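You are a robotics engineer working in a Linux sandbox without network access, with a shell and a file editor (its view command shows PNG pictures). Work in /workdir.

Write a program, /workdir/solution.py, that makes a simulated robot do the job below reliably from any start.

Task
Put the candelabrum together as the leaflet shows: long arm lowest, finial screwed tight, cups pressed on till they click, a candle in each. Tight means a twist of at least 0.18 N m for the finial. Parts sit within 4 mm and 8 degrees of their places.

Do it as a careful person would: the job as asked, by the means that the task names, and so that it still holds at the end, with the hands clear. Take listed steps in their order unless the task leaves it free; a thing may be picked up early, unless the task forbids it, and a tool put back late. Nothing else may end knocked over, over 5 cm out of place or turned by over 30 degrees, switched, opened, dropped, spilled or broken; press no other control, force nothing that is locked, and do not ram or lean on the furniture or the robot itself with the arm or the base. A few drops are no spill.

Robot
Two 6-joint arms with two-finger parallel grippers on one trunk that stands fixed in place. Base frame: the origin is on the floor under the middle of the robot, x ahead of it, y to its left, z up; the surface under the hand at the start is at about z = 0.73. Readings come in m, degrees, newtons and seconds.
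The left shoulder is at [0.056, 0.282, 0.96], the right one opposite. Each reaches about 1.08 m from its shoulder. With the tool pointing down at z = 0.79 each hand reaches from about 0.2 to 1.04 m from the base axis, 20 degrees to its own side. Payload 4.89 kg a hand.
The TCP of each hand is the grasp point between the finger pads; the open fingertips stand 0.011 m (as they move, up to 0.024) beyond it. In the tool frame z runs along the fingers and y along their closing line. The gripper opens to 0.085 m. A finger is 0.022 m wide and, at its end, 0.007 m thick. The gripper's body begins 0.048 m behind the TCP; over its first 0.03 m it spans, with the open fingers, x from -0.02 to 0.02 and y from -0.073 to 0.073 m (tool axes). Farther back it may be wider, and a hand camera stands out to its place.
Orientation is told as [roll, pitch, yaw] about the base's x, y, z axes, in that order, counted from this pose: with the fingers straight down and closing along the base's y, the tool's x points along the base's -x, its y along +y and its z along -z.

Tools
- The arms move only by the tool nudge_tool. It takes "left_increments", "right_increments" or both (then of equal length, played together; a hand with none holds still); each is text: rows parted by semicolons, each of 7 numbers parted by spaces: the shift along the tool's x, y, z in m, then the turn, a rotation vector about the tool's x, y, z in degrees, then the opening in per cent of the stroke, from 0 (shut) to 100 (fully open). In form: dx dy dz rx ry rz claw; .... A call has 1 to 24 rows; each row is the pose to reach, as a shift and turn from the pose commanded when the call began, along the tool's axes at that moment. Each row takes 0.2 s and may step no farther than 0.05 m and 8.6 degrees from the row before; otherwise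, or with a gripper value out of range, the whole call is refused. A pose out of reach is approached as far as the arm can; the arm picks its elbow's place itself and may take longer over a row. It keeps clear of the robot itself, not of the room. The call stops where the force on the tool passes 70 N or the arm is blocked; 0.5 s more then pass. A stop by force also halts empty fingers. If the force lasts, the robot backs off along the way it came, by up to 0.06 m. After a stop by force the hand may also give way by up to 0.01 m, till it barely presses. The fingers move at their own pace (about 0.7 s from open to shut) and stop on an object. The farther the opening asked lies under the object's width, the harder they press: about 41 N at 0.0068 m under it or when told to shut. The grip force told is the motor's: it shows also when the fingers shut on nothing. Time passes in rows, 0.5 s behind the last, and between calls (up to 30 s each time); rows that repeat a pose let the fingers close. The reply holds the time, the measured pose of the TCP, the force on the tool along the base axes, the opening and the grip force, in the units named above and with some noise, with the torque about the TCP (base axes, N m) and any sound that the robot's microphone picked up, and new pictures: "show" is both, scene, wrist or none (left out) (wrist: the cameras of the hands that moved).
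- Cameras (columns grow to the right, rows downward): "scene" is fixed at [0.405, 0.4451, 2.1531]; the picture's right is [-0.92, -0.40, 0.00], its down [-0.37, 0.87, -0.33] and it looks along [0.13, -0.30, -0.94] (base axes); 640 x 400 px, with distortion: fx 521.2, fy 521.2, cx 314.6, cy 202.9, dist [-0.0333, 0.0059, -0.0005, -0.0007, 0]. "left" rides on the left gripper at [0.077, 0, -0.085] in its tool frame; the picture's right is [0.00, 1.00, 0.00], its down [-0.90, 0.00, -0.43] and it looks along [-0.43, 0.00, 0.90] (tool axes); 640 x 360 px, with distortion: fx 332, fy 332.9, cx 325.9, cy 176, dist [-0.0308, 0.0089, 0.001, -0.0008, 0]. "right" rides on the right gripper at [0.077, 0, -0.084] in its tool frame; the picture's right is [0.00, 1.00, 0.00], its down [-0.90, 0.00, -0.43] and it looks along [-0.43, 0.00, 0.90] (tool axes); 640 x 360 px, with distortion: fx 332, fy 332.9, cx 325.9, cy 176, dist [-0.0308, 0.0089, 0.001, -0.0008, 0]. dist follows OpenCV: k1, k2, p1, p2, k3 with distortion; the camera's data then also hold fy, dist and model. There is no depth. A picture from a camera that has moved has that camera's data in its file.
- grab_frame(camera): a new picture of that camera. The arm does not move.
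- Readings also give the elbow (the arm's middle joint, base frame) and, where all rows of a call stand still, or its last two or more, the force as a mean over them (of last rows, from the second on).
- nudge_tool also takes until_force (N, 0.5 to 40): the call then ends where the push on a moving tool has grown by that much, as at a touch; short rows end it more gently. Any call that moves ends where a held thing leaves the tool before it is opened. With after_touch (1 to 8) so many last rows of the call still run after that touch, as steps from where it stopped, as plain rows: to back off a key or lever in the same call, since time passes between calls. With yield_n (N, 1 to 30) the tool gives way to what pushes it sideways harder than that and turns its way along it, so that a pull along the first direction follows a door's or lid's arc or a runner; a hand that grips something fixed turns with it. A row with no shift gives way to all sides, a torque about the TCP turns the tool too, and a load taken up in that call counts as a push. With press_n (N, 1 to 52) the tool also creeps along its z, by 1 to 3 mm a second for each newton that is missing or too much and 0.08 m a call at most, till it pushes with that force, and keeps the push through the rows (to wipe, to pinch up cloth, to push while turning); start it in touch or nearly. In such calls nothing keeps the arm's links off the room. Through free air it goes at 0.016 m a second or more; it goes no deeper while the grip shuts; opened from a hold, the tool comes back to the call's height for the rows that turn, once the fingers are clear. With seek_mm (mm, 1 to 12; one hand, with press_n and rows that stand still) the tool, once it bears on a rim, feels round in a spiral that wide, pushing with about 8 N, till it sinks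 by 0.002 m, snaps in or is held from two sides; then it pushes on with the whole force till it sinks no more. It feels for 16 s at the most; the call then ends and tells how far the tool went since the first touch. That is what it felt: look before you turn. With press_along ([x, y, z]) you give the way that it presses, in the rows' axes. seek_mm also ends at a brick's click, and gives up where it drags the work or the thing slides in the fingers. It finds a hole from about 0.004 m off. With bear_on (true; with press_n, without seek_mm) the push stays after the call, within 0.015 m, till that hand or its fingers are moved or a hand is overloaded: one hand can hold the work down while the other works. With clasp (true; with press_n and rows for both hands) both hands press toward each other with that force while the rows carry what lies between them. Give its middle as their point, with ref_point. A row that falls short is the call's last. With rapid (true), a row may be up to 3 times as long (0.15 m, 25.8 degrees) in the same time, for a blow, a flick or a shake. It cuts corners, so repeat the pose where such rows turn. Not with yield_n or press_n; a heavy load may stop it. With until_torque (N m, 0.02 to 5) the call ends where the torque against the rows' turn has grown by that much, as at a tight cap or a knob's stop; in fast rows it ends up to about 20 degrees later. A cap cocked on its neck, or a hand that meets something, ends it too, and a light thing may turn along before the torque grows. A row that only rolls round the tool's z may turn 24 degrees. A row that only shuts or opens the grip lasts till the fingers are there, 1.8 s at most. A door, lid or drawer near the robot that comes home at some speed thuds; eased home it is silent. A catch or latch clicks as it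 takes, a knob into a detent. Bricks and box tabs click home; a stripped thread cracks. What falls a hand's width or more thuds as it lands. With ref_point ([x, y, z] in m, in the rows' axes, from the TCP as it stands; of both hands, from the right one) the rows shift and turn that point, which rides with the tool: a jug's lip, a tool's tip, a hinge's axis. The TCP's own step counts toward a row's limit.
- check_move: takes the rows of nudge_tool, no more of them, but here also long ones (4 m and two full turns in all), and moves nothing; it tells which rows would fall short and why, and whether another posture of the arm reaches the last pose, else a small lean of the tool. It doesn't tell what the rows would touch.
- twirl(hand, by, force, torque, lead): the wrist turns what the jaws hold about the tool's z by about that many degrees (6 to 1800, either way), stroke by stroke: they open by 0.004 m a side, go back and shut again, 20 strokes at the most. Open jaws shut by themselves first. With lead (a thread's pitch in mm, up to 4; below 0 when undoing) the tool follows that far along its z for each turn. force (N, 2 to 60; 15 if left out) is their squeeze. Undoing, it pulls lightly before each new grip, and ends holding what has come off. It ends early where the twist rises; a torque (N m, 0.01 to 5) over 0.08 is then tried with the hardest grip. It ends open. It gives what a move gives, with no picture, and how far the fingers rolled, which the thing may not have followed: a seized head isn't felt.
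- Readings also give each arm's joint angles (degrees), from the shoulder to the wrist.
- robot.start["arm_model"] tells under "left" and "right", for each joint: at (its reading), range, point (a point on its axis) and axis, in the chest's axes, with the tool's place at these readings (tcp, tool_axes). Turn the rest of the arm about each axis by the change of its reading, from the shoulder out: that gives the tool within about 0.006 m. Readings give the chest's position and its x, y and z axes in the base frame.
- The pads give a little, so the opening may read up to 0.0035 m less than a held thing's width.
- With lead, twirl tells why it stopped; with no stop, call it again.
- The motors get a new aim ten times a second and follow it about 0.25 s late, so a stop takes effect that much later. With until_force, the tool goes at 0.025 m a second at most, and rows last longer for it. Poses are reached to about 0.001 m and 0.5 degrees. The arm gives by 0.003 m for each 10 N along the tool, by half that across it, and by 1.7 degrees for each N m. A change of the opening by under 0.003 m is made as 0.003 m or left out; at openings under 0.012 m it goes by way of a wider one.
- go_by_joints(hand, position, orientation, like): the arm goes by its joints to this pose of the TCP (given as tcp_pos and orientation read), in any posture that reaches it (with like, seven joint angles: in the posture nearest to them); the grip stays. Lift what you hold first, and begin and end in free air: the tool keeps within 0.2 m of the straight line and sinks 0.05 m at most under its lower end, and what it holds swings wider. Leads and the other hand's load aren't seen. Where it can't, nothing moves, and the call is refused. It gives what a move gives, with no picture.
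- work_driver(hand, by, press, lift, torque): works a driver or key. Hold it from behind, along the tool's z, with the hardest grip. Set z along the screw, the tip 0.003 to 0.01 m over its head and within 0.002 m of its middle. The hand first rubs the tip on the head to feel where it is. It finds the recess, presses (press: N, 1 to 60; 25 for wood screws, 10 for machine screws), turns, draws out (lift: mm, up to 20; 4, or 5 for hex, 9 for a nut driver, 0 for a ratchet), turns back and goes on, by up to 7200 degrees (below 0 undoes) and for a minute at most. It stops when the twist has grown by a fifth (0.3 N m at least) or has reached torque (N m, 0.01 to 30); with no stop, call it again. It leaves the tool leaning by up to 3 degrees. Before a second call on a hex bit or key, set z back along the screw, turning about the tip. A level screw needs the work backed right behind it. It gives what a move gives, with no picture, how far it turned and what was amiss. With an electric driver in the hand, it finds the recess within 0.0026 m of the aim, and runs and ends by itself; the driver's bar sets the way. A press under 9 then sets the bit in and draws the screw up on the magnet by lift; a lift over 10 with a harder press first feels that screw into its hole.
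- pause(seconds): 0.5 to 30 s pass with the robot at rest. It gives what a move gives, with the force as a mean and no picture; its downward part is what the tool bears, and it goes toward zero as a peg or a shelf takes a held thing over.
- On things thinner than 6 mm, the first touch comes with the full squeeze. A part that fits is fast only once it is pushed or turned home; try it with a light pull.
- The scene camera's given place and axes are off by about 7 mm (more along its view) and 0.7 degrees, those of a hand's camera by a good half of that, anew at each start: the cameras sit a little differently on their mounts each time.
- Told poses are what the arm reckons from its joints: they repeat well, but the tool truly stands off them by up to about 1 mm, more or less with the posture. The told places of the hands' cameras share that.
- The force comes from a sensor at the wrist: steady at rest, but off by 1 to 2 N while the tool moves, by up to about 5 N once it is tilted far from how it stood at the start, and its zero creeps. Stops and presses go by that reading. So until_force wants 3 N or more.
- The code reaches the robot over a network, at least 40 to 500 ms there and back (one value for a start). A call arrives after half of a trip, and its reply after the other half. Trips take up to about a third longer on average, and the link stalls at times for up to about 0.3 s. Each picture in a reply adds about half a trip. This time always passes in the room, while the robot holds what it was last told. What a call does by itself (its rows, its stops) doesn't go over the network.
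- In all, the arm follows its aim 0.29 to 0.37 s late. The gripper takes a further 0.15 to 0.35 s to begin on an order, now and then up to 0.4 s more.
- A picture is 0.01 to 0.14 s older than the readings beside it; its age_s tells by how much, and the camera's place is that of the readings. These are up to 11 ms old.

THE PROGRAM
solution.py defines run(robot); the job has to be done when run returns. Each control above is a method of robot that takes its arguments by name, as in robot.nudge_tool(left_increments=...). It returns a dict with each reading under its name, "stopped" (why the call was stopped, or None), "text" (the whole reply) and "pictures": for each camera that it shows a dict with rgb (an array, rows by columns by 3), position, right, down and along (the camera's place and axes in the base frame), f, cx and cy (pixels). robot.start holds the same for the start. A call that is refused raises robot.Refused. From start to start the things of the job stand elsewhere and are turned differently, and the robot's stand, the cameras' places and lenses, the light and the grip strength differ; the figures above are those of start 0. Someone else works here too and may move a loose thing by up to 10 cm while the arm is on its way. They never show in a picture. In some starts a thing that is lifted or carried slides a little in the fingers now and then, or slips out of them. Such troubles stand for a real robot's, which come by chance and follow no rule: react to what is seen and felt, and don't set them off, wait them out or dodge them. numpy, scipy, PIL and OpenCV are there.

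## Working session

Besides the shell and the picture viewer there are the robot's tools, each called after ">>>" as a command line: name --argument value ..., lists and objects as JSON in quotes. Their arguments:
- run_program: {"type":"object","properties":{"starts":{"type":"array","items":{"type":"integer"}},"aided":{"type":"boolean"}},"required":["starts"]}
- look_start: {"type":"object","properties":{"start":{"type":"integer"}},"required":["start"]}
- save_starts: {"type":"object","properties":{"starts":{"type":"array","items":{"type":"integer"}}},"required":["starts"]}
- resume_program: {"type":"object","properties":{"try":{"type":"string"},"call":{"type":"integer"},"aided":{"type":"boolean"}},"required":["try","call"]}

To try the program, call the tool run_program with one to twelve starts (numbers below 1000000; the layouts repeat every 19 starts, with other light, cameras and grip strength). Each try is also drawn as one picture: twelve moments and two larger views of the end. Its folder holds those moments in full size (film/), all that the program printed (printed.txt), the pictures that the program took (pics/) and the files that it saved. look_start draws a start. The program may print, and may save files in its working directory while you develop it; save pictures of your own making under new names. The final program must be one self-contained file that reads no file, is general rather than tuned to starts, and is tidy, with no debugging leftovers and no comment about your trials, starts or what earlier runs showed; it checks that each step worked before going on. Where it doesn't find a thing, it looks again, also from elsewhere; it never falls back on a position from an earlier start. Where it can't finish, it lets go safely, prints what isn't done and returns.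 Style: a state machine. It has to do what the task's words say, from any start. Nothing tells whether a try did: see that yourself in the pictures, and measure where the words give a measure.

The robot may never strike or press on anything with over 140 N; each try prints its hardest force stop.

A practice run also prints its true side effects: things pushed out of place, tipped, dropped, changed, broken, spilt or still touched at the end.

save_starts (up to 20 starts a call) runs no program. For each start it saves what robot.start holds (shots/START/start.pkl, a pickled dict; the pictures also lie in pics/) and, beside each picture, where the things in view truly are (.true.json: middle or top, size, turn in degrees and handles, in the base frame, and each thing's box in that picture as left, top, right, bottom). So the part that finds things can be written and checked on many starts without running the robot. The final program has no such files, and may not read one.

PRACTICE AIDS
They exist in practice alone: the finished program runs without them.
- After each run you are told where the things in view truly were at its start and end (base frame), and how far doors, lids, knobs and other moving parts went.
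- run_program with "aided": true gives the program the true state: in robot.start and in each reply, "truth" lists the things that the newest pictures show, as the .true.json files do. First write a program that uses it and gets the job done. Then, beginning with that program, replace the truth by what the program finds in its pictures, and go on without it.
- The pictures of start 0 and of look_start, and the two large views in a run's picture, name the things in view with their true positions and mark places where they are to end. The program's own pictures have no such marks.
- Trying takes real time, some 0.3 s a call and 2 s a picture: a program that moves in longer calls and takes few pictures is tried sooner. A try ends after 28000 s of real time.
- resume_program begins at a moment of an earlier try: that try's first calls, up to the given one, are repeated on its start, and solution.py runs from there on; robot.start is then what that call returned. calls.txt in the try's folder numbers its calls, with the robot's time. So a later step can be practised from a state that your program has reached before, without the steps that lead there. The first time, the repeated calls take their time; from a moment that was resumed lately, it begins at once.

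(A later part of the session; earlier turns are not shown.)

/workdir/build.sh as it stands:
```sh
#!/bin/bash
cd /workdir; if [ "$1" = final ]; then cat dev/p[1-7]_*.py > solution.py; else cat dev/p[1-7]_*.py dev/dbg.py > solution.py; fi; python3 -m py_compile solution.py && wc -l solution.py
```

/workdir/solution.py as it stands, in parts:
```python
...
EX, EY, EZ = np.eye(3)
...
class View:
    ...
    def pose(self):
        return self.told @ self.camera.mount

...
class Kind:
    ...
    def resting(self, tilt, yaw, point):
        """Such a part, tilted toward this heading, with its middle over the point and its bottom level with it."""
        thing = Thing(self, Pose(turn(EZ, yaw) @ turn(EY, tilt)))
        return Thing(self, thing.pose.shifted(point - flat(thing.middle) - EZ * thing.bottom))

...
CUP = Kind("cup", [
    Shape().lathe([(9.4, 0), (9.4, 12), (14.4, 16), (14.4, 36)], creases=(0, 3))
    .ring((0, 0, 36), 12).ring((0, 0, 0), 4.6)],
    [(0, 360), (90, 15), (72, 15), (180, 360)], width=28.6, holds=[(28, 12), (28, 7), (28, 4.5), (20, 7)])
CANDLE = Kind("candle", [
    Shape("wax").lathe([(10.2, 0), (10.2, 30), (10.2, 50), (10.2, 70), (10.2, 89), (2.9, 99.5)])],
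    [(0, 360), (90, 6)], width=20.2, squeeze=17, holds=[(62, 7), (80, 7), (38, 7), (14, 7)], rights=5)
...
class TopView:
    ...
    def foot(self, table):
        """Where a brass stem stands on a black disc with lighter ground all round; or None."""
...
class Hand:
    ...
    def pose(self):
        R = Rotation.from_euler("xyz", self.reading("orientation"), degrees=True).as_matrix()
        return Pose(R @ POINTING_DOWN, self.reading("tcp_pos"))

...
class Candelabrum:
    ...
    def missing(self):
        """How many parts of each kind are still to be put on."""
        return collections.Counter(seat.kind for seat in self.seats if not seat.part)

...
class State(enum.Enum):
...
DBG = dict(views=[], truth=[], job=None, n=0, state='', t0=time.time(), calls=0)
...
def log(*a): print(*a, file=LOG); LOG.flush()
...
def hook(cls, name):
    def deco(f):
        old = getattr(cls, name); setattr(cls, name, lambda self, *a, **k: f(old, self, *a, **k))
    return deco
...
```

View /workdir/v/t20.png

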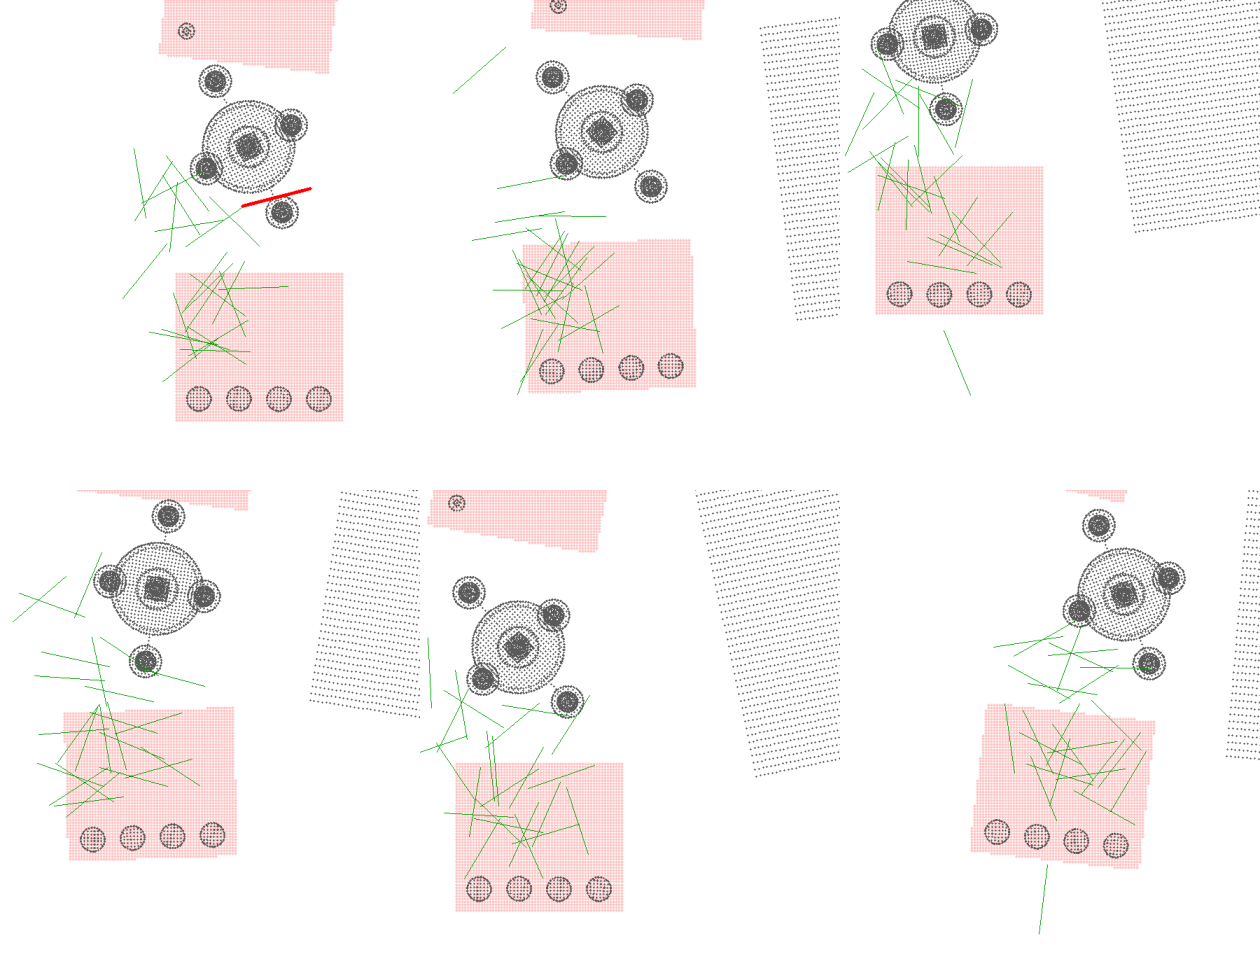

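```bash
cd /workdir && cat > dev/e18.py <<'EOF'

RNG = np.random.default_rng()
def _one(n): return [0] * int(RNG.integers(n)) + [float(RNG.uniform(0.02, 0.9))]
DROPS = {'candle': _one(4)}
_k, _n = [('cup', 7), ('cup', 7), ('long arm', 1), ('short arm', 1), ('drip pan', 4), ('finial', 2)][int(RNG.integers(6))]
DROPS[_k] = _one(_n); DBG['aside'] = int(RNG.integers(0, 9))
log('DROPS', DROPS, DBG['aside'])
@hook(Job, 'choose')
def _(old, self):
    if self.up_to_date and not self.work.missing[CUP] and 0 < self.work.missing[CANDLE] == DBG['aside']:
        DBG['aside'] = -1; return State.MOVE_ASIDE
    return old(self)
@hook(Room, 'step_aside')
def _(old, self):
    if DBG['aside'] != -1: r = old(self)
    else:
        DBG['aside'] = -2; f = self.candelabrum.foot.part.pose.p
        self.loose.append(CUP.resting(90, 90, f + EX * 0.09 * np.sign(f[0] - 0.68))); r = old(self); self.loose.pop()
    log('   step aside', r); return r
EOF
./build.sh; cat dev/e18.py >> solution.py; python3 -m py_compile solution.py; OMP_NUM_THREADS=1 timeout 500 python3 t14.py 100 104
```

```text
2193 solution.py
100 29s loL:8 shL:5 fiRl:32 fiRu:13 fiR:1 drR:2 drR:2 drL:1 drL:1 cuRl:20 cuRu:13 cuR:2 cuRu:16 cuR:1 cuRu:16 cuR:1 cuRu:11 cuR:1 caR:2 caR:1 caR:1 caR:1
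104 46s loL:5 shL:4 fiRu:17 fiR:1 drL:1 drL:1 drL:1 drL:2 cuRu:14 cuR:1 cuRl:26 cuRu:13 cuR:1 cuRu:14 cuR:1 cuRl:19 cuRu:12 cuR:1 caR:1 caR:1 caR:1 caR:1
```

>>> run_program --starts '[324,326,327,328,330,333,336,338,342,344,348,354]' --aided true

```text
start 324: the program ran to its end; ended at 2667 s after 1721 calls; force stops 0; side effects: none; picture: runs/027_start324/film.png
truly, at the start (base frame, m): candelabrum foot middle [0.571, -0.087, 0.785], turned -16.0 degrees; long arm middle [0.658, 0.134, 0.761], turned -75.0 degrees; short arm middle [0.558, 0.383, 0.765], turned 95.0 degrees; drip pan middle [0.476, 0.331, 0.751], turned -88.0 degrees; dinner candle middle [0.475, -0.385, 0.788], turned -87.0 degrees; drip pan middle [0.478, 0.265, 0.751], turned -88.0 degrees; dinner candle middle [0.532, -0.382, 0.788], turned -87.0 degrees; drip pan middle [0.481, 0.2, 0.751], turned -88.0 degrees; dinner candle middle [0.589, -0.378, 0.788], turned -87.0 degrees; drip pan middle [0.484, 0.134, 0.751], turned -88.0 degrees; dinner candle middle [0.646, -0.375, 0.788], turned -87.0 degrees; finial middle [0.489, -0.222, 0.751], turned -137.0 degrees; candle cup middle [0.451, -0.296, 0.752], turned -24.0 degrees; candle cup middle [0.503, -0.272, 0.752], turned -86.0 degrees; candle cup middle [0.625, -0.289, 0.752], turned 76.0 degrees; candle cup middle [0.752, -0.276, 0.744], turned 106.0 degrees
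truly, at the end (base frame, m): candelabrum foot middle [0.571, -0.087, 0.785], turned -16.0 degrees; long arm middle [0.571, -0.087, 0.823], turned -107.0 degrees; short arm middle [0.571, -0.088, 0.842], turned -16.0 degrees; drip pan middle [0.506, -0.068, 0.861], turned -152.0 degrees; dinner candle middle [0.506, -0.069, 0.926], turned -21.0 degrees; drip pan middle [0.54, -0.188, 0.837], turned -92.0 degrees; dinner candle middle [0.636, -0.107, 0.926], turned -15.0 degrees; drip pan middle [0.602, 0.013, 0.837], turned -66.0 degrees; dinner candle middle [0.602, 0.013, 0.902], turned -46.0 degrees; drip pan middle [0.636, -0.107, 0.861], turned -82.0 degrees; dinner candle middle [0.54, -0.188, 0.902], turned -55.0 degrees; finial middle [0.571, -0.087, 0.848], turned -24.0 degrees; candle cup middle [0.637, -0.107, 0.878], turned -120.0 degrees; candle cup middle [0.541, -0.188, 0.854], turned -135.0 degrees; candle cup middle [0.506, -0.068, 0.878], turned 118.0 degrees; candle cup middle [0.602, 0.013, 0.854], turned 123.0 degrees
Trouble in the step 'bring it over its goal': the finial slipped out of the right hand.
Trouble in the step 'take it and lift it': the cup slipped out of the right hand.
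Trouble in the step 'bring it over its goal': the candle slipped out of the right hand.
The candelabrum is together.

start 326: the program ran to its end; ended at 2904 s after 1733 calls; force stops 0; side effects: none; picture: runs/027_start326/film.png
truly, at the start (base frame, m): candelabrum foot middle [0.65, -0.061, 0.785], turned -105.0 degrees; long arm middle [0.64, 0.194, 0.761], turned -91.0 degrees; short arm middle [0.565, 0.195, 0.766], turned -91.0 degrees; drip pan middle [0.482, 0.295, 0.751], turned -91.0 degrees; dinner candle middle [0.485, -0.42, 0.788], turned -90.0 degrees; drip pan middle [0.481, 0.229, 0.751], turned -91.0 degrees; dinner candle middle [0.542, -0.42, 0.788], turned -90.0 degrees; drip pan middle [0.48, 0.163, 0.751], turned -91.0 degrees; dinner candle middle [0.599, -0.42, 0.788], turned -90.0 degrees; drip pan middle [0.479, 0.097, 0.751], turned -91.0 degrees; dinner candle middle [0.656, -0.42, 0.788], turned -90.0 degrees; finial middle [0.577, -0.35, 0.751], turned -43.0 degrees; candle cup middle [0.465, -0.295, 0.752], turned 178.0 degrees; candle cup middle [0.501, -0.244, 0.752], turned 9.0 degrees; candle cup middle [0.745, -0.228, 0.744], turned -7.0 degrees; candle cup middle [0.792, -0.321, 0.744], turned -119.0 degrees
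truly, at the end (base frame, m): candelabrum foot middle [0.65, -0.061, 0.785], turned -105.0 degrees; long arm middle [0.651, -0.061, 0.823], turned -105.0 degrees; short arm middle [0.65, -0.061, 0.842], turned 165.0 degrees; drip pan middle [0.678, 0.041, 0.837], turned -161.0 degrees; dinner candle middle [0.716, -0.079, 0.926], turned -57.0 degrees; drip pan middle [0.585, -0.043, 0.861], turned -95.0 degrees; dinner candle middle [0.679, 0.041, 0.902], turned -51.0 degrees; drip pan middle [0.623, -0.162, 0.837], turned -123.0 degrees; dinner candle middle [0.622, -0.162, 0.902], turned -69.0 degrees; drip pan middle [0.716, -0.078, 0.861], turned -122.0 degrees; dinner candle middle [0.584, -0.043, 0.926], turned 114.0 degrees; finial middle [0.65, -0.061, 0.848], turned 164.0 degrees; candle cup middle [0.678, 0.04, 0.854], turned 1.0 degrees; candle cup middle [0.623, -0.162, 0.854], turned 105.0 degrees; candle cup middle [0.585, -0.043, 0.878], turned 10.0 degrees; candle cup middle [0.716, -0.079, 0.878], turned -136.0 degrees
Trouble in the step 'bring it over its goal': the cup slipped out of the right hand.
Trouble in the step 'bring it over its goal': the candle slipped out of the right hand.
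Trouble in the step 'hover over a part and measure it': the candle is not where it was.
The candelabrum is together.

start 327: the program ran to its end; ended at 2066 s after 1267 calls; force stops 0; side effects: none; picture: runs/027_start327/film.png
truly, at the start (base frame, m): candelabrum foot middle [0.677, -0.063, 0.785], turned -22.0 degrees; long arm middle [0.807, 0.182, 0.757], turned 66.0 degrees; short arm middle [0.668, 0.21, 0.766], turned -93.0 degrees; drip pan middle [0.588, 0.312, 0.751], turned -93.0 degrees; dinner candle middle [0.585, -0.42, 0.788], turned -90.0 degrees; drip pan middle [0.585, 0.246, 0.751], turned -93.0 degrees; dinner candle middle [0.642, -0.42, 0.788], turned -90.0 degrees; drip pan middle [0.582, 0.181, 0.751], turned -93.0 degrees; dinner candle middle [0.699, -0.42, 0.788], turned -90.0 degrees; drip pan middle [0.579, 0.115, 0.751], turned -93.0 degrees; dinner candle middle [0.756, -0.42, 0.788], turned -90.0 degrees; finial middle [0.522, -0.308, 0.743], turned 138.0 degrees; candle cup middle [0.627, -0.287, 0.752], turned 100.0 degrees; candle cup middle [0.677, -0.256, 0.752], turned 67.0 degrees; candle cup middle [0.757, -0.341, 0.752], turned -29.0 degrees; candle cup middle [0.834, -0.302, 0.744], turned -174.0 degrees
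truly, at the end (base frame, m): candelabrum foot middle [0.677, -0.063, 0.785], turned -22.0 degrees; long arm middle [0.677, -0.064, 0.823], turned -112.0 degrees; short arm middle [0.677, -0.063, 0.842], turned -22.0 degrees; drip pan middle [0.716, 0.034, 0.837], turned -162.0 degrees; dinner candle middle [0.585, -0.42, 0.788], turned -90.0 degrees; drip pan middle [0.614, -0.037, 0.861], turned -97.0 degrees; dinner candle middle [0.642, -0.42, 0.788], turned -90.0 degrees; drip pan middle [0.637, -0.161, 0.837], turned -120.0 degrees; dinner candle middle [0.699, -0.42, 0.788], turned -90.0 degrees; drip pan middle [0.74, -0.089, 0.861], turned -126.0 degrees; dinner candle middle [0.756, -0.42, 0.788], turned -90.0 degrees; finial middle [0.677, -0.063, 0.848], turned 177.0 degrees; candle cup middle [0.716, 0.034, 0.855], turned 119.0 degrees; candle cup middle [0.74, -0.089, 0.879], turned 113.0 degrees; candle cup middle [0.638, -0.161, 0.855], turned 144.0 degrees; candle cup middle [0.67, -0.392, 0.753], turned -167.0 degrees
Trouble in the step 'bring it over its goal': the cup slipped out of the right hand.
Trouble in the step 'decide on the next step': no cup can be got at.
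Trouble in the step 'decide on the next step': no cup can be got at.
Trouble in the step 'decide on the next step': no cup can be got at.
Trouble in the step 'decide on the next step': no cup can be got at.
Not done: 3 x cup not made fast; 1 x cup not put on; 4 x candle not put on.

start 328: the program ran to its end; ended at 1961 s after 1149 calls; force stops 0; side effects: cup on the floor; picture: runs/027_start328/film.png
truly, at the start (base frame, m): candelabrum foot middle [0.756, -0.06, 0.785], turned 117.0 degrees; long arm middle [0.905, 0.111, 0.754], turned -76.0 degrees; short arm middle [0.775, 0.178, 0.766], turned 70.0 degrees; drip pan middle [0.69, 0.302, 0.751], turned -97.0 degrees; dinner candle middle [0.685, -0.42, 0.788], turned -90.0 degrees; drip pan middle [0.682, 0.237, 0.751], turned -97.0 degrees; dinner candle middle [0.742, -0.42, 0.788], turned -90.0 degrees; drip pan middle [0.675, 0.171, 0.751], turned -97.0 degrees; dinner candle middle [0.799, -0.42, 0.788], turned -90.0 degrees; drip pan middle [0.667, 0.105, 0.751], turned -97.0 degrees; dinner candle middle [0.856, -0.42, 0.788], turned -90.0 degrees; finial middle [0.701, -0.293, 0.751], turned 92.0 degrees; candle cup middle [0.702, -0.241, 0.752], turned -15.0 degrees; candle cup middle [0.913, -0.477, 0.744], turned 166.0 degrees; candle cup middle [0.795, -0.308, 0.752], turned 136.0 degrees; candle cup middle [0.925, -0.304, 0.744], turned 126.0 degrees
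truly, at the end (base frame, m): candelabrum foot middle [0.756, -0.06, 0.785], turned 116.0 degrees; long arm middle [0.756, -0.06, 0.823], turned -63.0 degrees; short arm middle [0.756, -0.06, 0.842], turned 27.0 degrees; drip pan middle [0.709, 0.034, 0.837], turned -158.0 degrees; dinner candle middle [0.685, -0.42, 0.788], turned -90.0 degrees; drip pan middle [0.695, -0.09, 0.861], turned -152.0 degrees; dinner candle middle [0.742, -0.42, 0.788], turned -90.0 degrees; drip pan middle [0.817, -0.029, 0.861], turned -121.0 degrees; dinner candle middle [0.799, -0.42, 0.788], turned -90.0 degrees; drip pan middle [0.803, -0.154, 0.837], turned -166.0 degrees; dinner candle middle [0.855, -0.42, 0.788], turned -90.0 degrees; finial middle [0.756, -0.06, 0.848], turned 99.0 degrees; candle cup middle [0.817, -0.029, 0.879], turned -127.0 degrees; candle cup middle [0.709, 0.034, 0.855], turned 166.0 degrees; candle cup middle [0.803, -0.154, 0.855], turned -134.0 degrees
Trouble in the step 'bring it over its goal': the cup slipped out of the right hand.
Trouble in the step 'decide on the next step': no cup is in sight.
Trouble in the step 'decide on the next step': no cup is in sight.
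Trouble in the step 'decide on the next step': no cup is in sight.
Trouble in the step 'decide on the next step': no cup is in sight.
Not done: 3 x cup not made fast; 1 x cup not put on; 4 x candle not put on.

start 330: the program ran to its end; ended at 3766 s after 2081 calls; force stops 0; side effects: none; picture: runs/027_start330/film.png
truly, at the start (base frame, m): candelabrum foot middle [0.535, 0.098, 0.785], turned 99.0 degrees; long arm middle [0.684, 0.245, 0.761], turned 99.0 degrees; short arm middle [0.609, 0.461, 0.766], turned 100.0 degrees; drip pan middle [0.491, 0.462, 0.751], turned -85.0 degrees; dinner candle middle [0.485, -0.27, 0.788], turned -90.0 degrees; drip pan middle [0.496, 0.397, 0.751], turned -85.0 degrees; dinner candle middle [0.542, -0.27, 0.788], turned -90.0 degrees; drip pan middle [0.501, 0.331, 0.751], turned -85.0 degrees; dinner candle middle [0.599, -0.27, 0.788], turned -90.0 degrees; drip pan middle [0.507, 0.265, 0.751], turned -85.0 degrees; dinner candle middle [0.656, -0.27, 0.788], turned -90.0 degrees; finial middle [0.469, -0.208, 0.751], turned 100.0 degrees; candle cup middle [0.476, -0.091, 0.752], turned -145.0 degrees; candle cup middle [0.567, -0.181, 0.752], turned 20.0 degrees; candle cup middle [0.62, -0.176, 0.752], turned 151.0 degrees; candle cup middle [0.731, -0.081, 0.744], turned 163.0 degrees
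truly, at the end (base frame, m): candelabrum foot middle [0.632, 0.072, 0.785], turned 98.0 degrees; long arm middle [0.632, 0.072, 0.823], turned 97.0 degrees; short arm middle [0.632, 0.073, 0.842], turned 7.0 degrees; drip pan middle [0.7, 0.08, 0.861], turned -160.0 degrees; dinner candle middle [0.7, 0.081, 0.926], turned -50.0 degrees; drip pan middle [0.645, -0.032, 0.837], turned -170.0 degrees; dinner candle middle [0.645, -0.033, 0.902], turned -32.0 degrees; drip pan middle [0.564, 0.065, 0.861], turned -136.0 degrees; dinner candle middle [0.619, 0.176, 0.902], turned -42.0 degrees; drip pan middle [0.62, 0.177, 0.837], turned -72.0 degrees; dinner candle middle [0.564, 0.065, 0.926], turned -59.0 degrees; finial middle [0.632, 0.072, 0.848], turned 57.0 degrees; candle cup middle [0.565, 0.064, 0.878], turned 16.0 degrees; candle cup middle [0.62, 0.176, 0.854], turned 114.0 degrees; candle cup middle [0.645, -0.032, 0.854], turned -126.0 degrees; candle cup middle [0.7, 0.081, 0.878], turned 175.0 degrees
Trouble in the step 'bring it over its goal': the drip pan slipped out of the left hand.
Trouble in the step 'decide on the next step': no drip pan can be got at.
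Trouble in the step 'take it and lift it': the cup slipped out of the right hand.
Trouble in the step 'take it and lift it': the cup slipped out of the left hand.
Trouble in the step 'bring it over its goal': the candle slipped out of the right hand.
The candelabrum is together.

start 333: the program ran to its end; ended at 2389 s after 1515 calls; force stops 0; side effects: none; picture: runs/027_start333/film.png
truly, at the start (base frame, m): candelabrum foot middle [0.541, -0.075, 0.785], turned -138.0 degrees; long arm middle [0.663, 0.156, 0.761], turned 65.0 degrees; short arm middle [0.543, 0.168, 0.766], turned 60.0 degrees; drip pan middle [0.487, 0.326, 0.751], turned -100.0 degrees; dinner candle middle [0.485, -0.42, 0.788], turned -90.0 degrees; drip pan middle [0.476, 0.261, 0.751], turned -100.0 degrees; dinner candle middle [0.542, -0.42, 0.788], turned -90.0 degrees; drip pan middle [0.464, 0.196, 0.751], turned -100.0 degrees; dinner candle middle [0.599, -0.42, 0.788], turned -90.0 degrees; drip pan middle [0.453, 0.131, 0.751], turned -100.0 degrees; dinner candle middle [0.656, -0.42, 0.788], turned -90.0 degrees; finial middle [0.468, -0.279, 0.751], turned 1.0 degrees; candle cup middle [0.46, -0.339, 0.752], turned -15.0 degrees; candle cup middle [0.584, -0.251, 0.752], turned 31.0 degrees; candle cup middle [0.729, -0.229, 0.744], turned 152.0 degrees; candle cup middle [0.789, -0.359, 0.745], turned 15.0 degrees
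truly, at the end (base frame, m): candelabrum foot middle [0.541, -0.074, 0.785], turned -138.0 degrees; long arm middle [0.541, -0.074, 0.823], turned -46.0 degrees; short arm middle [0.541, -0.074, 0.842], turned 44.0 degrees; drip pan middle [0.589, -0.026, 0.861], turned -179.0 degrees; dinner candle middle [0.614, -0.15, 0.902], turned -64.0 degrees; drip pan middle [0.492, -0.121, 0.861], turned 174.0 degrees; dinner candle middle [0.467, 0.001, 0.902], turned 128.0 degrees; drip pan middle [0.467, 0.001, 0.837], turned -88.0 degrees; dinner candle middle [0.492, -0.121, 0.926], turned -48.0 degrees; drip pan middle [0.614, -0.15, 0.837], turned -129.0 degrees; dinner candle middle [0.589, -0.027, 0.926], turned -14.0 degrees; finial middle [0.541, -0.074, 0.848], turned -81.0 degrees; candle cup middle [0.467, 0.001, 0.854], turned -157.0 degrees; candle cup middle [0.614, -0.149, 0.854], turned 118.0 degrees; candle cup middle [0.589, -0.027, 0.878], turned 149.0 degrees; candle cup middle [0.492, -0.122, 0.878], turned 88.0 degrees
Trouble in the step 'bring it over its goal': the cup slipped out of the right hand.
Trouble in the step 'bring it over its goal': the candle slipped out of the right hand.
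The candelabrum is together.

start 336: the program ran to its end; ended at 2480 s after 1453 calls; force stops 0; side effects: none; picture: runs/027_start336/film.png
truly, at the start (base frame, m): candelabrum foot middle [0.709, -0.129, 0.785], turned 122.0 degrees; long arm middle [0.703, 0.07, 0.761], turned 40.0 degrees; short arm middle [0.627, 0.236, 0.766], turned -91.0 degrees; drip pan middle [0.523, 0.283, 0.751], turned -84.0 degrees; dinner candle middle [0.535, -0.42, 0.788], turned -90.0 degrees; drip pan middle [0.53, 0.217, 0.751], turned -84.0 degrees; dinner candle middle [0.592, -0.42, 0.788], turned -90.0 degrees; drip pan middle [0.537, 0.152, 0.751], turned -84.0 degrees; dinner candle middle [0.649, -0.42, 0.788], turned -90.0 degrees; drip pan middle [0.543, 0.086, 0.751], turned -84.0 degrees; dinner candle middle [0.706, -0.42, 0.788], turned -90.0 degrees; finial middle [0.639, -0.275, 0.751], turned -57.0 degrees; candle cup middle [0.54, -0.327, 0.752], turned -121.0 degrees; candle cup middle [0.513, -0.241, 0.752], turned 163.0 degrees; candle cup middle [0.672, -0.347, 0.752], turned 9.0 degrees; candle cup middle [0.784, -0.37, 0.744], turned 122.0 degrees
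truly, at the end (base frame, m): candelabrum foot middle [0.709, -0.129, 0.785], turned 122.0 degrees; long arm middle [0.709, -0.129, 0.823], turned -58.0 degrees; short arm middle [0.709, -0.13, 0.842], turned 32.0 degrees; drip pan middle [0.651, -0.165, 0.861], turned -88.0 degrees; dinner candle middle [0.764, -0.219, 0.902], turned -82.0 degrees; drip pan middle [0.655, -0.04, 0.837], turned -74.0 degrees; dinner candle middle [0.767, -0.093, 0.926], turned -28.0 degrees; drip pan middle [0.764, -0.219, 0.837], turned -138.0 degrees; dinner candle middle [0.654, -0.04, 0.902], turned -49.0 degrees; drip pan middle [0.766, -0.094, 0.861], turned -135.0 degrees; dinner candle middle [0.651, -0.166, 0.926], turned -57.0 degrees; finial middle [0.709, -0.129, 0.848], turned -124.0 degrees; candle cup middle [0.767, -0.094, 0.878], turned -148.0 degrees; candle cup middle [0.764, -0.219, 0.854], turned -73.0 degrees; candle cup middle [0.654, -0.04, 0.854], turned 104.0 degrees; candle cup middle [0.651, -0.165, 0.878], turned -116.0 degrees
Trouble in the step 'bring it over its goal': the short arm slipped out of the left hand.
Trouble in the step 'bring it over its goal': the candle slipped out of the right hand.
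The candelabrum is together.

start 338: the program ran to its end; ended at 2422 s after 1490 calls; force stops 0; side effects: none; picture: runs/027_start338/film.png
truly, at the start (base frame, m): candelabrum foot middle [0.576, 0.047, 0.785], turned -158.0 degrees; long arm middle [0.691, 0.328, 0.761], turned 112.0 degrees; short arm middle [0.578, 0.334, 0.766], turned -79.0 degrees; drip pan middle [0.476, 0.415, 0.751], turned -79.0 degrees; dinner candle middle [0.485, -0.27, 0.788], turned -90.0 degrees; drip pan middle [0.488, 0.35, 0.751], turned -79.0 degrees; dinner candle middle [0.542, -0.27, 0.788], turned -90.0 degrees; drip pan middle [0.501, 0.285, 0.751], turned -79.0 degrees; dinner candle middle [0.599, -0.27, 0.788], turned -90.0 degrees; drip pan middle [0.514, 0.221, 0.751], turned -79.0 degrees; dinner candle middle [0.656, -0.27, 0.788], turned -90.0 degrees; finial middle [0.504, -0.103, 0.751], turned -29.0 degrees; candle cup middle [0.479, -0.172, 0.752], turned 147.0 degrees; candle cup middle [0.441, -0.307, 0.744], turned 8.0 degrees; candle cup middle [0.742, -0.081, 0.744], turned 133.0 degrees; candle cup middle [0.685, -0.226, 0.752], turned -9.0 degrees
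truly, at the end (base frame, m): candelabrum foot middle [0.576, 0.046, 0.785], turned -158.0 degrees; long arm middle [0.576, 0.046, 0.823], turned 112.0 degrees; short arm middle [0.576, 0.046, 0.842], turned 22.0 degrees; drip pan middle [0.64, 0.072, 0.861], turned -159.0 degrees; dinner candle middle [0.639, 0.071, 0.926], turned -66.0 degrees; drip pan middle [0.513, 0.021, 0.861], turned -86.0 degrees; dinner candle middle [0.616, -0.051, 0.902], turned -65.0 degrees; drip pan middle [0.537, 0.143, 0.837], turned -49.0 degrees; dinner candle middle [0.537, 0.143, 0.902], turned -53.0 degrees; drip pan middle [0.616, -0.051, 0.837], turned -68.0 degrees; dinner candle middle [0.514, 0.021, 0.926], turned -95.0 degrees; finial middle [0.576, 0.046, 0.848], turned -155.0 degrees; candle cup middle [0.639, 0.072, 0.878], turned -18.0 degrees; candle cup middle [0.537, 0.143, 0.854], turned 130.0 degrees; candle cup middle [0.616, -0.051, 0.854], turned 117.0 degrees; candle cup middle [0.513, 0.021, 0.878], turned 127.0 degrees
Trouble in the step 'bring it over its goal': the cup slipped out of the right hand.
Trouble in the step 'bring it over its goal': the candle slipped out of the right hand.
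The candelabrum is together.

start 342: the program ran to its end; ended at 3359 s after 2061 calls; force stops 0; side effects: none; picture: runs/027_start342/film.png
truly, at the start (base frame, m): candelabrum foot middle [0.763, 0.026, 0.785], turned -24.0 degrees; long arm middle [0.714, 0.282, 0.761], turned -98.0 degrees; short arm middle [0.626, 0.215, 0.766], turned 100.0 degrees; drip pan middle [0.57, 0.402, 0.751], turned -98.0 degrees; dinner candle middle [0.585, -0.32, 0.788], turned -90.0 degrees; drip pan middle [0.561, 0.337, 0.751], turned -98.0 degrees; dinner candle middle [0.642, -0.32, 0.788], turned -90.0 degrees; drip pan middle [0.551, 0.271, 0.751], turned -98.0 degrees; dinner candle middle [0.699, -0.32, 0.788], turned -90.0 degrees; drip pan middle [0.542, 0.206, 0.751], turned -98.0 degrees; dinner candle middle [0.756, -0.32, 0.788], turned -90.0 degrees; finial middle [0.602, -0.117, 0.74], turned -161.0 degrees; candle cup middle [0.541, -0.196, 0.746], turned -109.0 degrees; candle cup middle [0.842, -0.398, 0.745], turned -48.0 degrees; candle cup middle [0.828, -0.241, 0.744], turned -106.0 degrees; candle cup middle [0.829, -0.12, 0.744], turned 18.0 degrees
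truly, at the end (base frame, m): candelabrum foot middle [0.686, 0.068, 0.785], turned -25.0 degrees; long arm middle [0.686, 0.067, 0.823], turned -116.0 degrees; short arm middle [0.686, 0.068, 0.842], turned 154.0 degrees; drip pan middle [0.748, 0.039, 0.861], turned -169.0 degrees; dinner candle middle [0.625, 0.097, 0.926], turned 91.0 degrees; drip pan middle [0.731, 0.162, 0.837], turned -151.0 degrees; dinner candle middle [0.747, 0.038, 0.926], turned -36.0 degrees; drip pan middle [0.641, -0.027, 0.837], turned -171.0 degrees; dinner candle middle [0.732, 0.162, 0.902], turned -69.0 degrees; drip pan middle [0.626, 0.098, 0.861], turned -67.0 degrees; dinner candle middle [0.641, -0.027, 0.902], turned -67.0 degrees; finial middle [0.686, 0.068, 0.848], turned 88.0 degrees; candle cup middle [0.732, 0.162, 0.854], turned -117.0 degrees; candle cup middle [0.748, 0.038, 0.878], turned -34.0 degrees; candle cup middle [0.641, -0.027, 0.854], turned -132.0 degrees; candle cup middle [0.625, 0.097, 0.878], turned -116.0 degrees
Trouble in the step 'bring it over its goal': the finial slipped out of the right hand.
Trouble in the step 'bring it over its goal': the finial slipped out of the right hand.
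Trouble in the step 'decide on the next step': no cup is in sight.
Trouble in the step 'bring it over its goal': the candle slipped out of the right hand.
The candelabrum is together.

start 344: the program ran to its end; ended at 3465 s after 1754 calls; force stops 0; side effects: none; picture: runs/027_start344/film.png
truly, at the start (base frame, m): candelabrum foot middle [0.599, -0.046, 0.785], turned -173.0 degrees; long arm middle [0.726, 0.18, 0.761], turned 91.0 degrees; short arm middle [0.632, 0.212, 0.766], turned -78.0 degrees; drip pan middle [0.519, 0.308, 0.751], turned -85.0 degrees; dinner candle middle [0.535, -0.42, 0.788], turned -90.0 degrees; drip pan middle [0.525, 0.242, 0.751], turned -85.0 degrees; dinner candle middle [0.592, -0.42, 0.788], turned -90.0 degrees; drip pan middle [0.532, 0.177, 0.751], turned -85.0 degrees; dinner candle middle [0.649, -0.42, 0.788], turned -90.0 degrees; drip pan middle [0.538, 0.111, 0.751], turned -85.0 degrees; dinner candle middle [0.706, -0.42, 0.788], turned -90.0 degrees; finial middle [0.502, -0.282, 0.751], turned -8.0 degrees; candle cup middle [0.447, -0.196, 0.745], turned 141.0 degrees; candle cup middle [0.552, -0.296, 0.752], turned -127.0 degrees; candle cup middle [0.679, -0.201, 0.744], turned 74.0 degrees; candle cup middle [0.736, -0.378, 0.752], turned 141.0 degrees
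truly, at the end (base frame, m): candelabrum foot middle [0.696, -0.021, 0.785], turned -173.0 degrees; long arm middle [0.696, -0.02, 0.823], turned 97.0 degrees; short arm middle [0.696, -0.021, 0.842], turned 7.0 degrees; drip pan middle [0.682, 0.083, 0.837], turned -78.0 degrees; dinner candle middle [0.764, -0.012, 0.926], turned -55.0 degrees; drip pan middle [0.71, -0.124, 0.837], turned -72.0 degrees; dinner candle middle [0.709, -0.124, 0.902], turned -61.0 degrees; drip pan middle [0.764, -0.012, 0.861], turned -72.0 degrees; dinner candle middle [0.672, -0.066, 0.806], turned -61.0 degrees; drip pan middle [0.628, -0.029, 0.861], turned -82.0 degrees; dinner candle middle [0.682, 0.084, 0.902], turned -79.0 degrees; finial middle [0.696, -0.021, 0.848], turned 36.0 degrees; candle cup middle [0.71, -0.125, 0.854], turned 86.0 degrees; candle cup middle [0.764, -0.012, 0.878], turned -136.0 degrees; candle cup middle [0.629, -0.029, 0.878], turned -129.0 degrees; candle cup middle [0.682, 0.084, 0.854], turned 109.0 degrees
Trouble in the step 'bring it over its goal': the finial slipped out of the right hand.
Trouble in the step 'bring it over its goal': the candle slipped out of the right hand.
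Trouble in the step 'decide on the next step': no candle is in sight.
Trouble in the step 'decide on the next step': no candle is in sight.
Trouble in the step 'decide on the next step': no candle is in sight.
Trouble in the step 'decide on the next step': no candle is in sight.
Not done: 1 x candle not put on.

start 348: the program ran to its end; ended at 2678 s after 1721 calls; force stops 0; side effects: none; picture: runs/027_start348/film.png
truly, at the start (base frame, m): candelabrum foot middle [0.66, -0.038, 0.785], turned 132.0 degrees; long arm middle [0.757, 0.193, 0.761], turned 79.0 degrees; short arm middle [0.671, 0.272, 0.766], turned -86.0 degrees; drip pan middle [0.611, 0.341, 0.751], turned -94.0 degrees; dinner candle middle [0.588, -0.38, 0.788], turned -88.0 degrees; drip pan middle [0.607, 0.275, 0.751], turned -94.0 degrees; dinner candle middle [0.645, -0.378, 0.788], turned -88.0 degrees; drip pan middle [0.603, 0.209, 0.751], turned -94.0 degrees; dinner candle middle [0.702, -0.375, 0.788], turned -88.0 degrees; drip pan middle [0.598, 0.143, 0.751], turned -94.0 degrees; dinner candle middle [0.759, -0.373, 0.788], turned -88.0 degrees; finial middle [0.563, -0.328, 0.751], turned -43.0 degrees; candle cup middle [0.597, -0.247, 0.752], turned -85.0 degrees; candle cup middle [0.682, -0.217, 0.752], turned -109.0 degrees; candle cup middle [0.851, -0.172, 0.744], turned 16.0 degrees; candle cup middle [0.772, -0.325, 0.752], turned -16.0 degrees
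truly, at the end (base frame, m): candelabrum foot middle [0.66, -0.038, 0.785], turned 132.0 degrees; long arm middle [0.661, -0.038, 0.823], turned -48.0 degrees; short arm middle [0.66, -0.038, 0.842], turned 42.0 degrees; drip pan middle [0.71, 0.008, 0.861], turned -165.0 degrees; dinner candle middle [0.59, 0.04, 0.902], turned 48.0 degrees; drip pan middle [0.61, -0.084, 0.861], turned -164.0 degrees; dinner candle middle [0.731, -0.116, 0.902], turned -99.0 degrees; drip pan middle [0.59, 0.04, 0.837], turned -92.0 degrees; dinner candle middle [0.71, 0.007, 0.926], turned -51.0 degrees; drip pan middle [0.731, -0.116, 0.837], turned -121.0 degrees; dinner candle middle [0.61, -0.084, 0.926], turned -63.0 degrees; finial middle [0.66, -0.038, 0.848], turned 117.0 degrees; candle cup middle [0.711, 0.008, 0.878], turned -11.0 degrees; candle cup middle [0.731, -0.116, 0.854], turned -94.0 degrees; candle cup middle [0.61, -0.084, 0.878], turned -122.0 degrees; candle cup middle [0.59, 0.039, 0.854], turned -122.0 degrees
Trouble in the step 'take it and lift it': the fingers shut to 0 mm, which is not the finial's width.
Trouble in the step 'bring it over its goal': the cup slipped out of the right hand.
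Trouble in the step 'bring it over its goal': the candle slipped out of the right hand.
The candelabrum is together.

start 354: the program ran to its end; ended at 3035 s after 1591 calls; force stops 0; side effects: none; picture: runs/027_start354/film.png
truly, at the start (base frame, m): candelabrum foot middle [0.731, -0.057, 0.785], turned 117.0 degrees; long arm middle [0.777, 0.205, 0.761], turned 79.0 degrees; short arm middle [0.688, 0.363, 0.766], turned -93.0 degrees; drip pan middle [0.597, 0.345, 0.751], turned -88.0 degrees; dinner candle middle [0.585, -0.37, 0.788], turned -90.0 degrees; drip pan middle [0.6, 0.279, 0.751], turned -88.0 degrees; dinner candle middle [0.642, -0.37, 0.788], turned -90.0 degrees; drip pan middle [0.602, 0.213, 0.751], turned -88.0 degrees; dinner candle middle [0.699, -0.37, 0.788], turned -90.0 degrees; drip pan middle [0.604, 0.147, 0.751], turned -88.0 degrees; dinner candle middle [0.756, -0.37, 0.788], turned -90.0 degrees; finial middle [0.695, -0.201, 0.751], turned 20.0 degrees; candle cup middle [0.567, -0.233, 0.752], turned 14.0 degrees; candle cup middle [0.662, -0.254, 0.752], turned 76.0 degrees; candle cup middle [0.83, -0.24, 0.744], turned -148.0 degrees; candle cup middle [0.818, -0.338, 0.745], turned -64.0 degrees
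truly, at the end (base frame, m): candelabrum foot middle [0.81, -0.073, 0.785], turned 119.0 degrees; long arm middle [0.81, -0.073, 0.823], turned -61.0 degrees; short arm middle [0.81, -0.073, 0.842], turned -151.0 degrees; drip pan middle [0.751, -0.106, 0.861], turned -150.0 degrees; dinner candle middle [0.869, -0.039, 0.926], turned -58.0 degrees; drip pan middle [0.759, 0.018, 0.837], turned -58.0 degrees; dinner candle middle [0.861, -0.165, 0.902], turned -71.0 degrees; drip pan middle [0.861, -0.165, 0.837], turned -141.0 degrees; dinner candle middle [0.759, 0.018, 0.902], turned -50.0 degrees; drip pan middle [0.869, -0.039, 0.861], turned -132.0 degrees; dinner candle middle [0.751, -0.106, 0.926], turned 163.0 degrees; finial middle [0.81, -0.073, 0.848], turned -131.0 degrees; candle cup middle [0.869, -0.039, 0.878], turned -123.0 degrees; candle cup middle [0.751, -0.106, 0.878], turned 77.0 degrees; candle cup middle [0.759, 0.018, 0.854], turned -120.0 degrees; candle cup middle [0.862, -0.165, 0.854], turned 46.0 degrees
Trouble in the step 'look over the whole table': the pictures of the foot do not agree.
Trouble in the step 'bring it over its goal': the cup slipped out of the right hand.
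Trouble in the step 'bring it over its goal': the candle slipped out of the right hand.
The candelabrum is together.
```

```bash
cd /workdir; cp solution.py old/sol_027.py; for d in runs/027_*; do echo "== $(basename $d) $(grep -E '^[A-Z_]+ #' $d/log.txt | tail -1)"; grep -E "TROUBLE|FORCED|step aside|Traceback" $d/log.txt | cut -c1-120 | head -9; done
```

```text
== 027_start324 FINISH #1719 t=2656 cpu=314
!! TROUBLE #304 v61 CARRY the finial slipped out of the right hand
!! TROUBLE #838 v145 GRASP the cup slipped out of the right hand
   FORCED DROP at [507.2 -331.1 997.2]
!! TROUBLE #1384 v223 CARRY the candle slipped out of the right hand
== 027_start326 FINISH #1731 t=2893 cpu=323
   FORCED DROP at [730.1 -377.5 871.9]
!! TROUBLE #696 v115 CARRY the cup slipped out of the right hand
   FORCED DROP at [650.0 -385.7 1035.8]
!! TROUBLE #1394 v214 CARRY the candle slipped out of the right hand
!! TROUBLE #1483 v238 APPROACH the candle is not where it was
== 027_start327 FINISH #1265 t=2043 cpu=261
   FORCED DROP at [664.6 -401.2 925.4]
!! TROUBLE #808 v132 CARRY the cup slipped out of the right hand
!! TROUBLE #1012 v173 CHOOSE no cup can be got at
!! TROUBLE #1095 v195 CHOOSE no cup can be got at
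!! TROUBLE #1180 v219 CHOOSE no cup can be got at
!! TROUBLE #1265 v243 CHOOSE no cup can be got at
== 027_start328 FINISH #1147 t=1940 cpu=233
   FORCED DROP at [844.0 -398.5 904.7]
!! TROUBLE #722 v122 CARRY the cup slipped out of the right hand
!! TROUBLE #894 v158 CHOOSE no cup is in sight
!! TROUBLE #977 v180 CHOOSE no cup is in sight
!! TROUBLE #1062 v204 CHOOSE no cup is in sight
!! TROUBLE #1147 v228 CHOOSE no cup is in sight
== 027_start330 FINISH #2079 t=3756 cpu=416
   FORCED DROP at [514.1 252.6 908.0]
!! TROUBLE #482 v84 CARRY the drip pan slipped out of the left hand
!! TROUBLE #681 v126 CHOOSE no drip pan can be got at
!! TROUBLE #924 v170 GRASP the cup slipped out of the right hand
!! TROUBLE #1318 v236 GRASP the cup slipped out of the left hand
   FORCED DROP at [543.1 -203.8 972.6]
!! TROUBLE #1716 v292 CARRY the candle slipped out of the right hand
   step aside [ 0.0966 -0.0259  0.    ]
== 027_start333 FINISH #1513 t=2380 cpu=293
   FORCED DROP at [493.2 -468.1 871.4]
!! TROUBLE #783 v127 CARRY the cup slipped out of the right hand
   FORCED DROP at [577.9 -126.3 996.8]
!! TROUBLE #1226 v190 CARRY the candle slipped out of the right hand
== 027_start336 FINISH #1451 t=2469 cpu=243
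   FORCED DROP at [661.1 85.4 913.5]
!! TROUBLE #249 v54 CARRY the short arm slipped out of the left hand
   FORCED DROP at [593.3 -339.4 996.6]
!! TROUBLE #1169 v183 CARRY the candle slipped out of the right hand
== 027_start338 FINISH #1488 t=2412 cpu=244
   FORCED DROP at [478.2 -297.2 906.3]
!! TROUBLE #557 v98 CARRY the cup slipped out of the right hand
   FORCED DROP at [641.9 -242.6 997.0]
!! TROUBLE #1336 v209 CARRY the candle slipped out of the right hand
== 027_start342 FINISH #2059 t=3348 cpu=415
   FORCED DROP at [551.0 -377.5 869.9]
!! TROUBLE #294 v61 CARRY the finial slipped out of the right hand
!! TROUBLE #480 v101 CARRY the finial slipped out of the right hand
!! TROUBLE #1157 v206 CHOOSE no cup is in sight
   step aside [-0.0966 -0.0259  0.    ]
   FORCED DROP at [701.3 -85.6 994.7]
!! TROUBLE #1588 v275 CARRY the candle slipped out of the right hand
   step aside [0.0181 0.0676 0.    ]
== 027_start344 FINISH #1752 t=3449 cpu=304
   FORCED DROP at [588.4 -476.9 879.5]
!! TROUBLE #308 v61 CARRY the finial slipped out of the right hand
   step aside [0.0966 0.0259 0.    ]
   FORCED DROP at [668.6 -117.5 971.9]
!! TROUBLE #1361 v222 CARRY the candle slipped out of the right hand
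!! TROUBLE #1499 v253 CHOOSE no candle is in sight
!! TROUBLE #1587 v277 CHOOSE no candle is in sight
!! TROUBLE #1667 v299 CHOOSE no candle is in sight
!! TROUBLE #1752 v323 CHOOSE no candle is in sight
== 027_start348 FINISH #1719 t=2669 cpu=347
!! TROUBLE #249 v54 GRASP the fingers shut to 0 mm, which is not the finial's width
   FORCED DROP at [572.1 -526.7 925.2]
!! TROUBLE #755 v134 CARRY the cup slipped out of the right hand
   FORCED DROP at [699.3 -174.7 972.2]
!! TROUBLE #1347 v217 CARRY the candle slipped out of the right hand
== 027_start354 FINISH #1589 t=3023 cpu=252
!! TROUBLE #102 v28 SURVEY the pictures of the foot do not agree
   FORCED DROP at [648.0 -288.5 877.5]
!! TROUBLE #672 v123 CARRY the cup slipped out of the right hand
   FORCED DROP at [753.8 -205.0 995.1]
!! TROUBLE #1430 v232 CARRY the candle slipped out of the right hand
```

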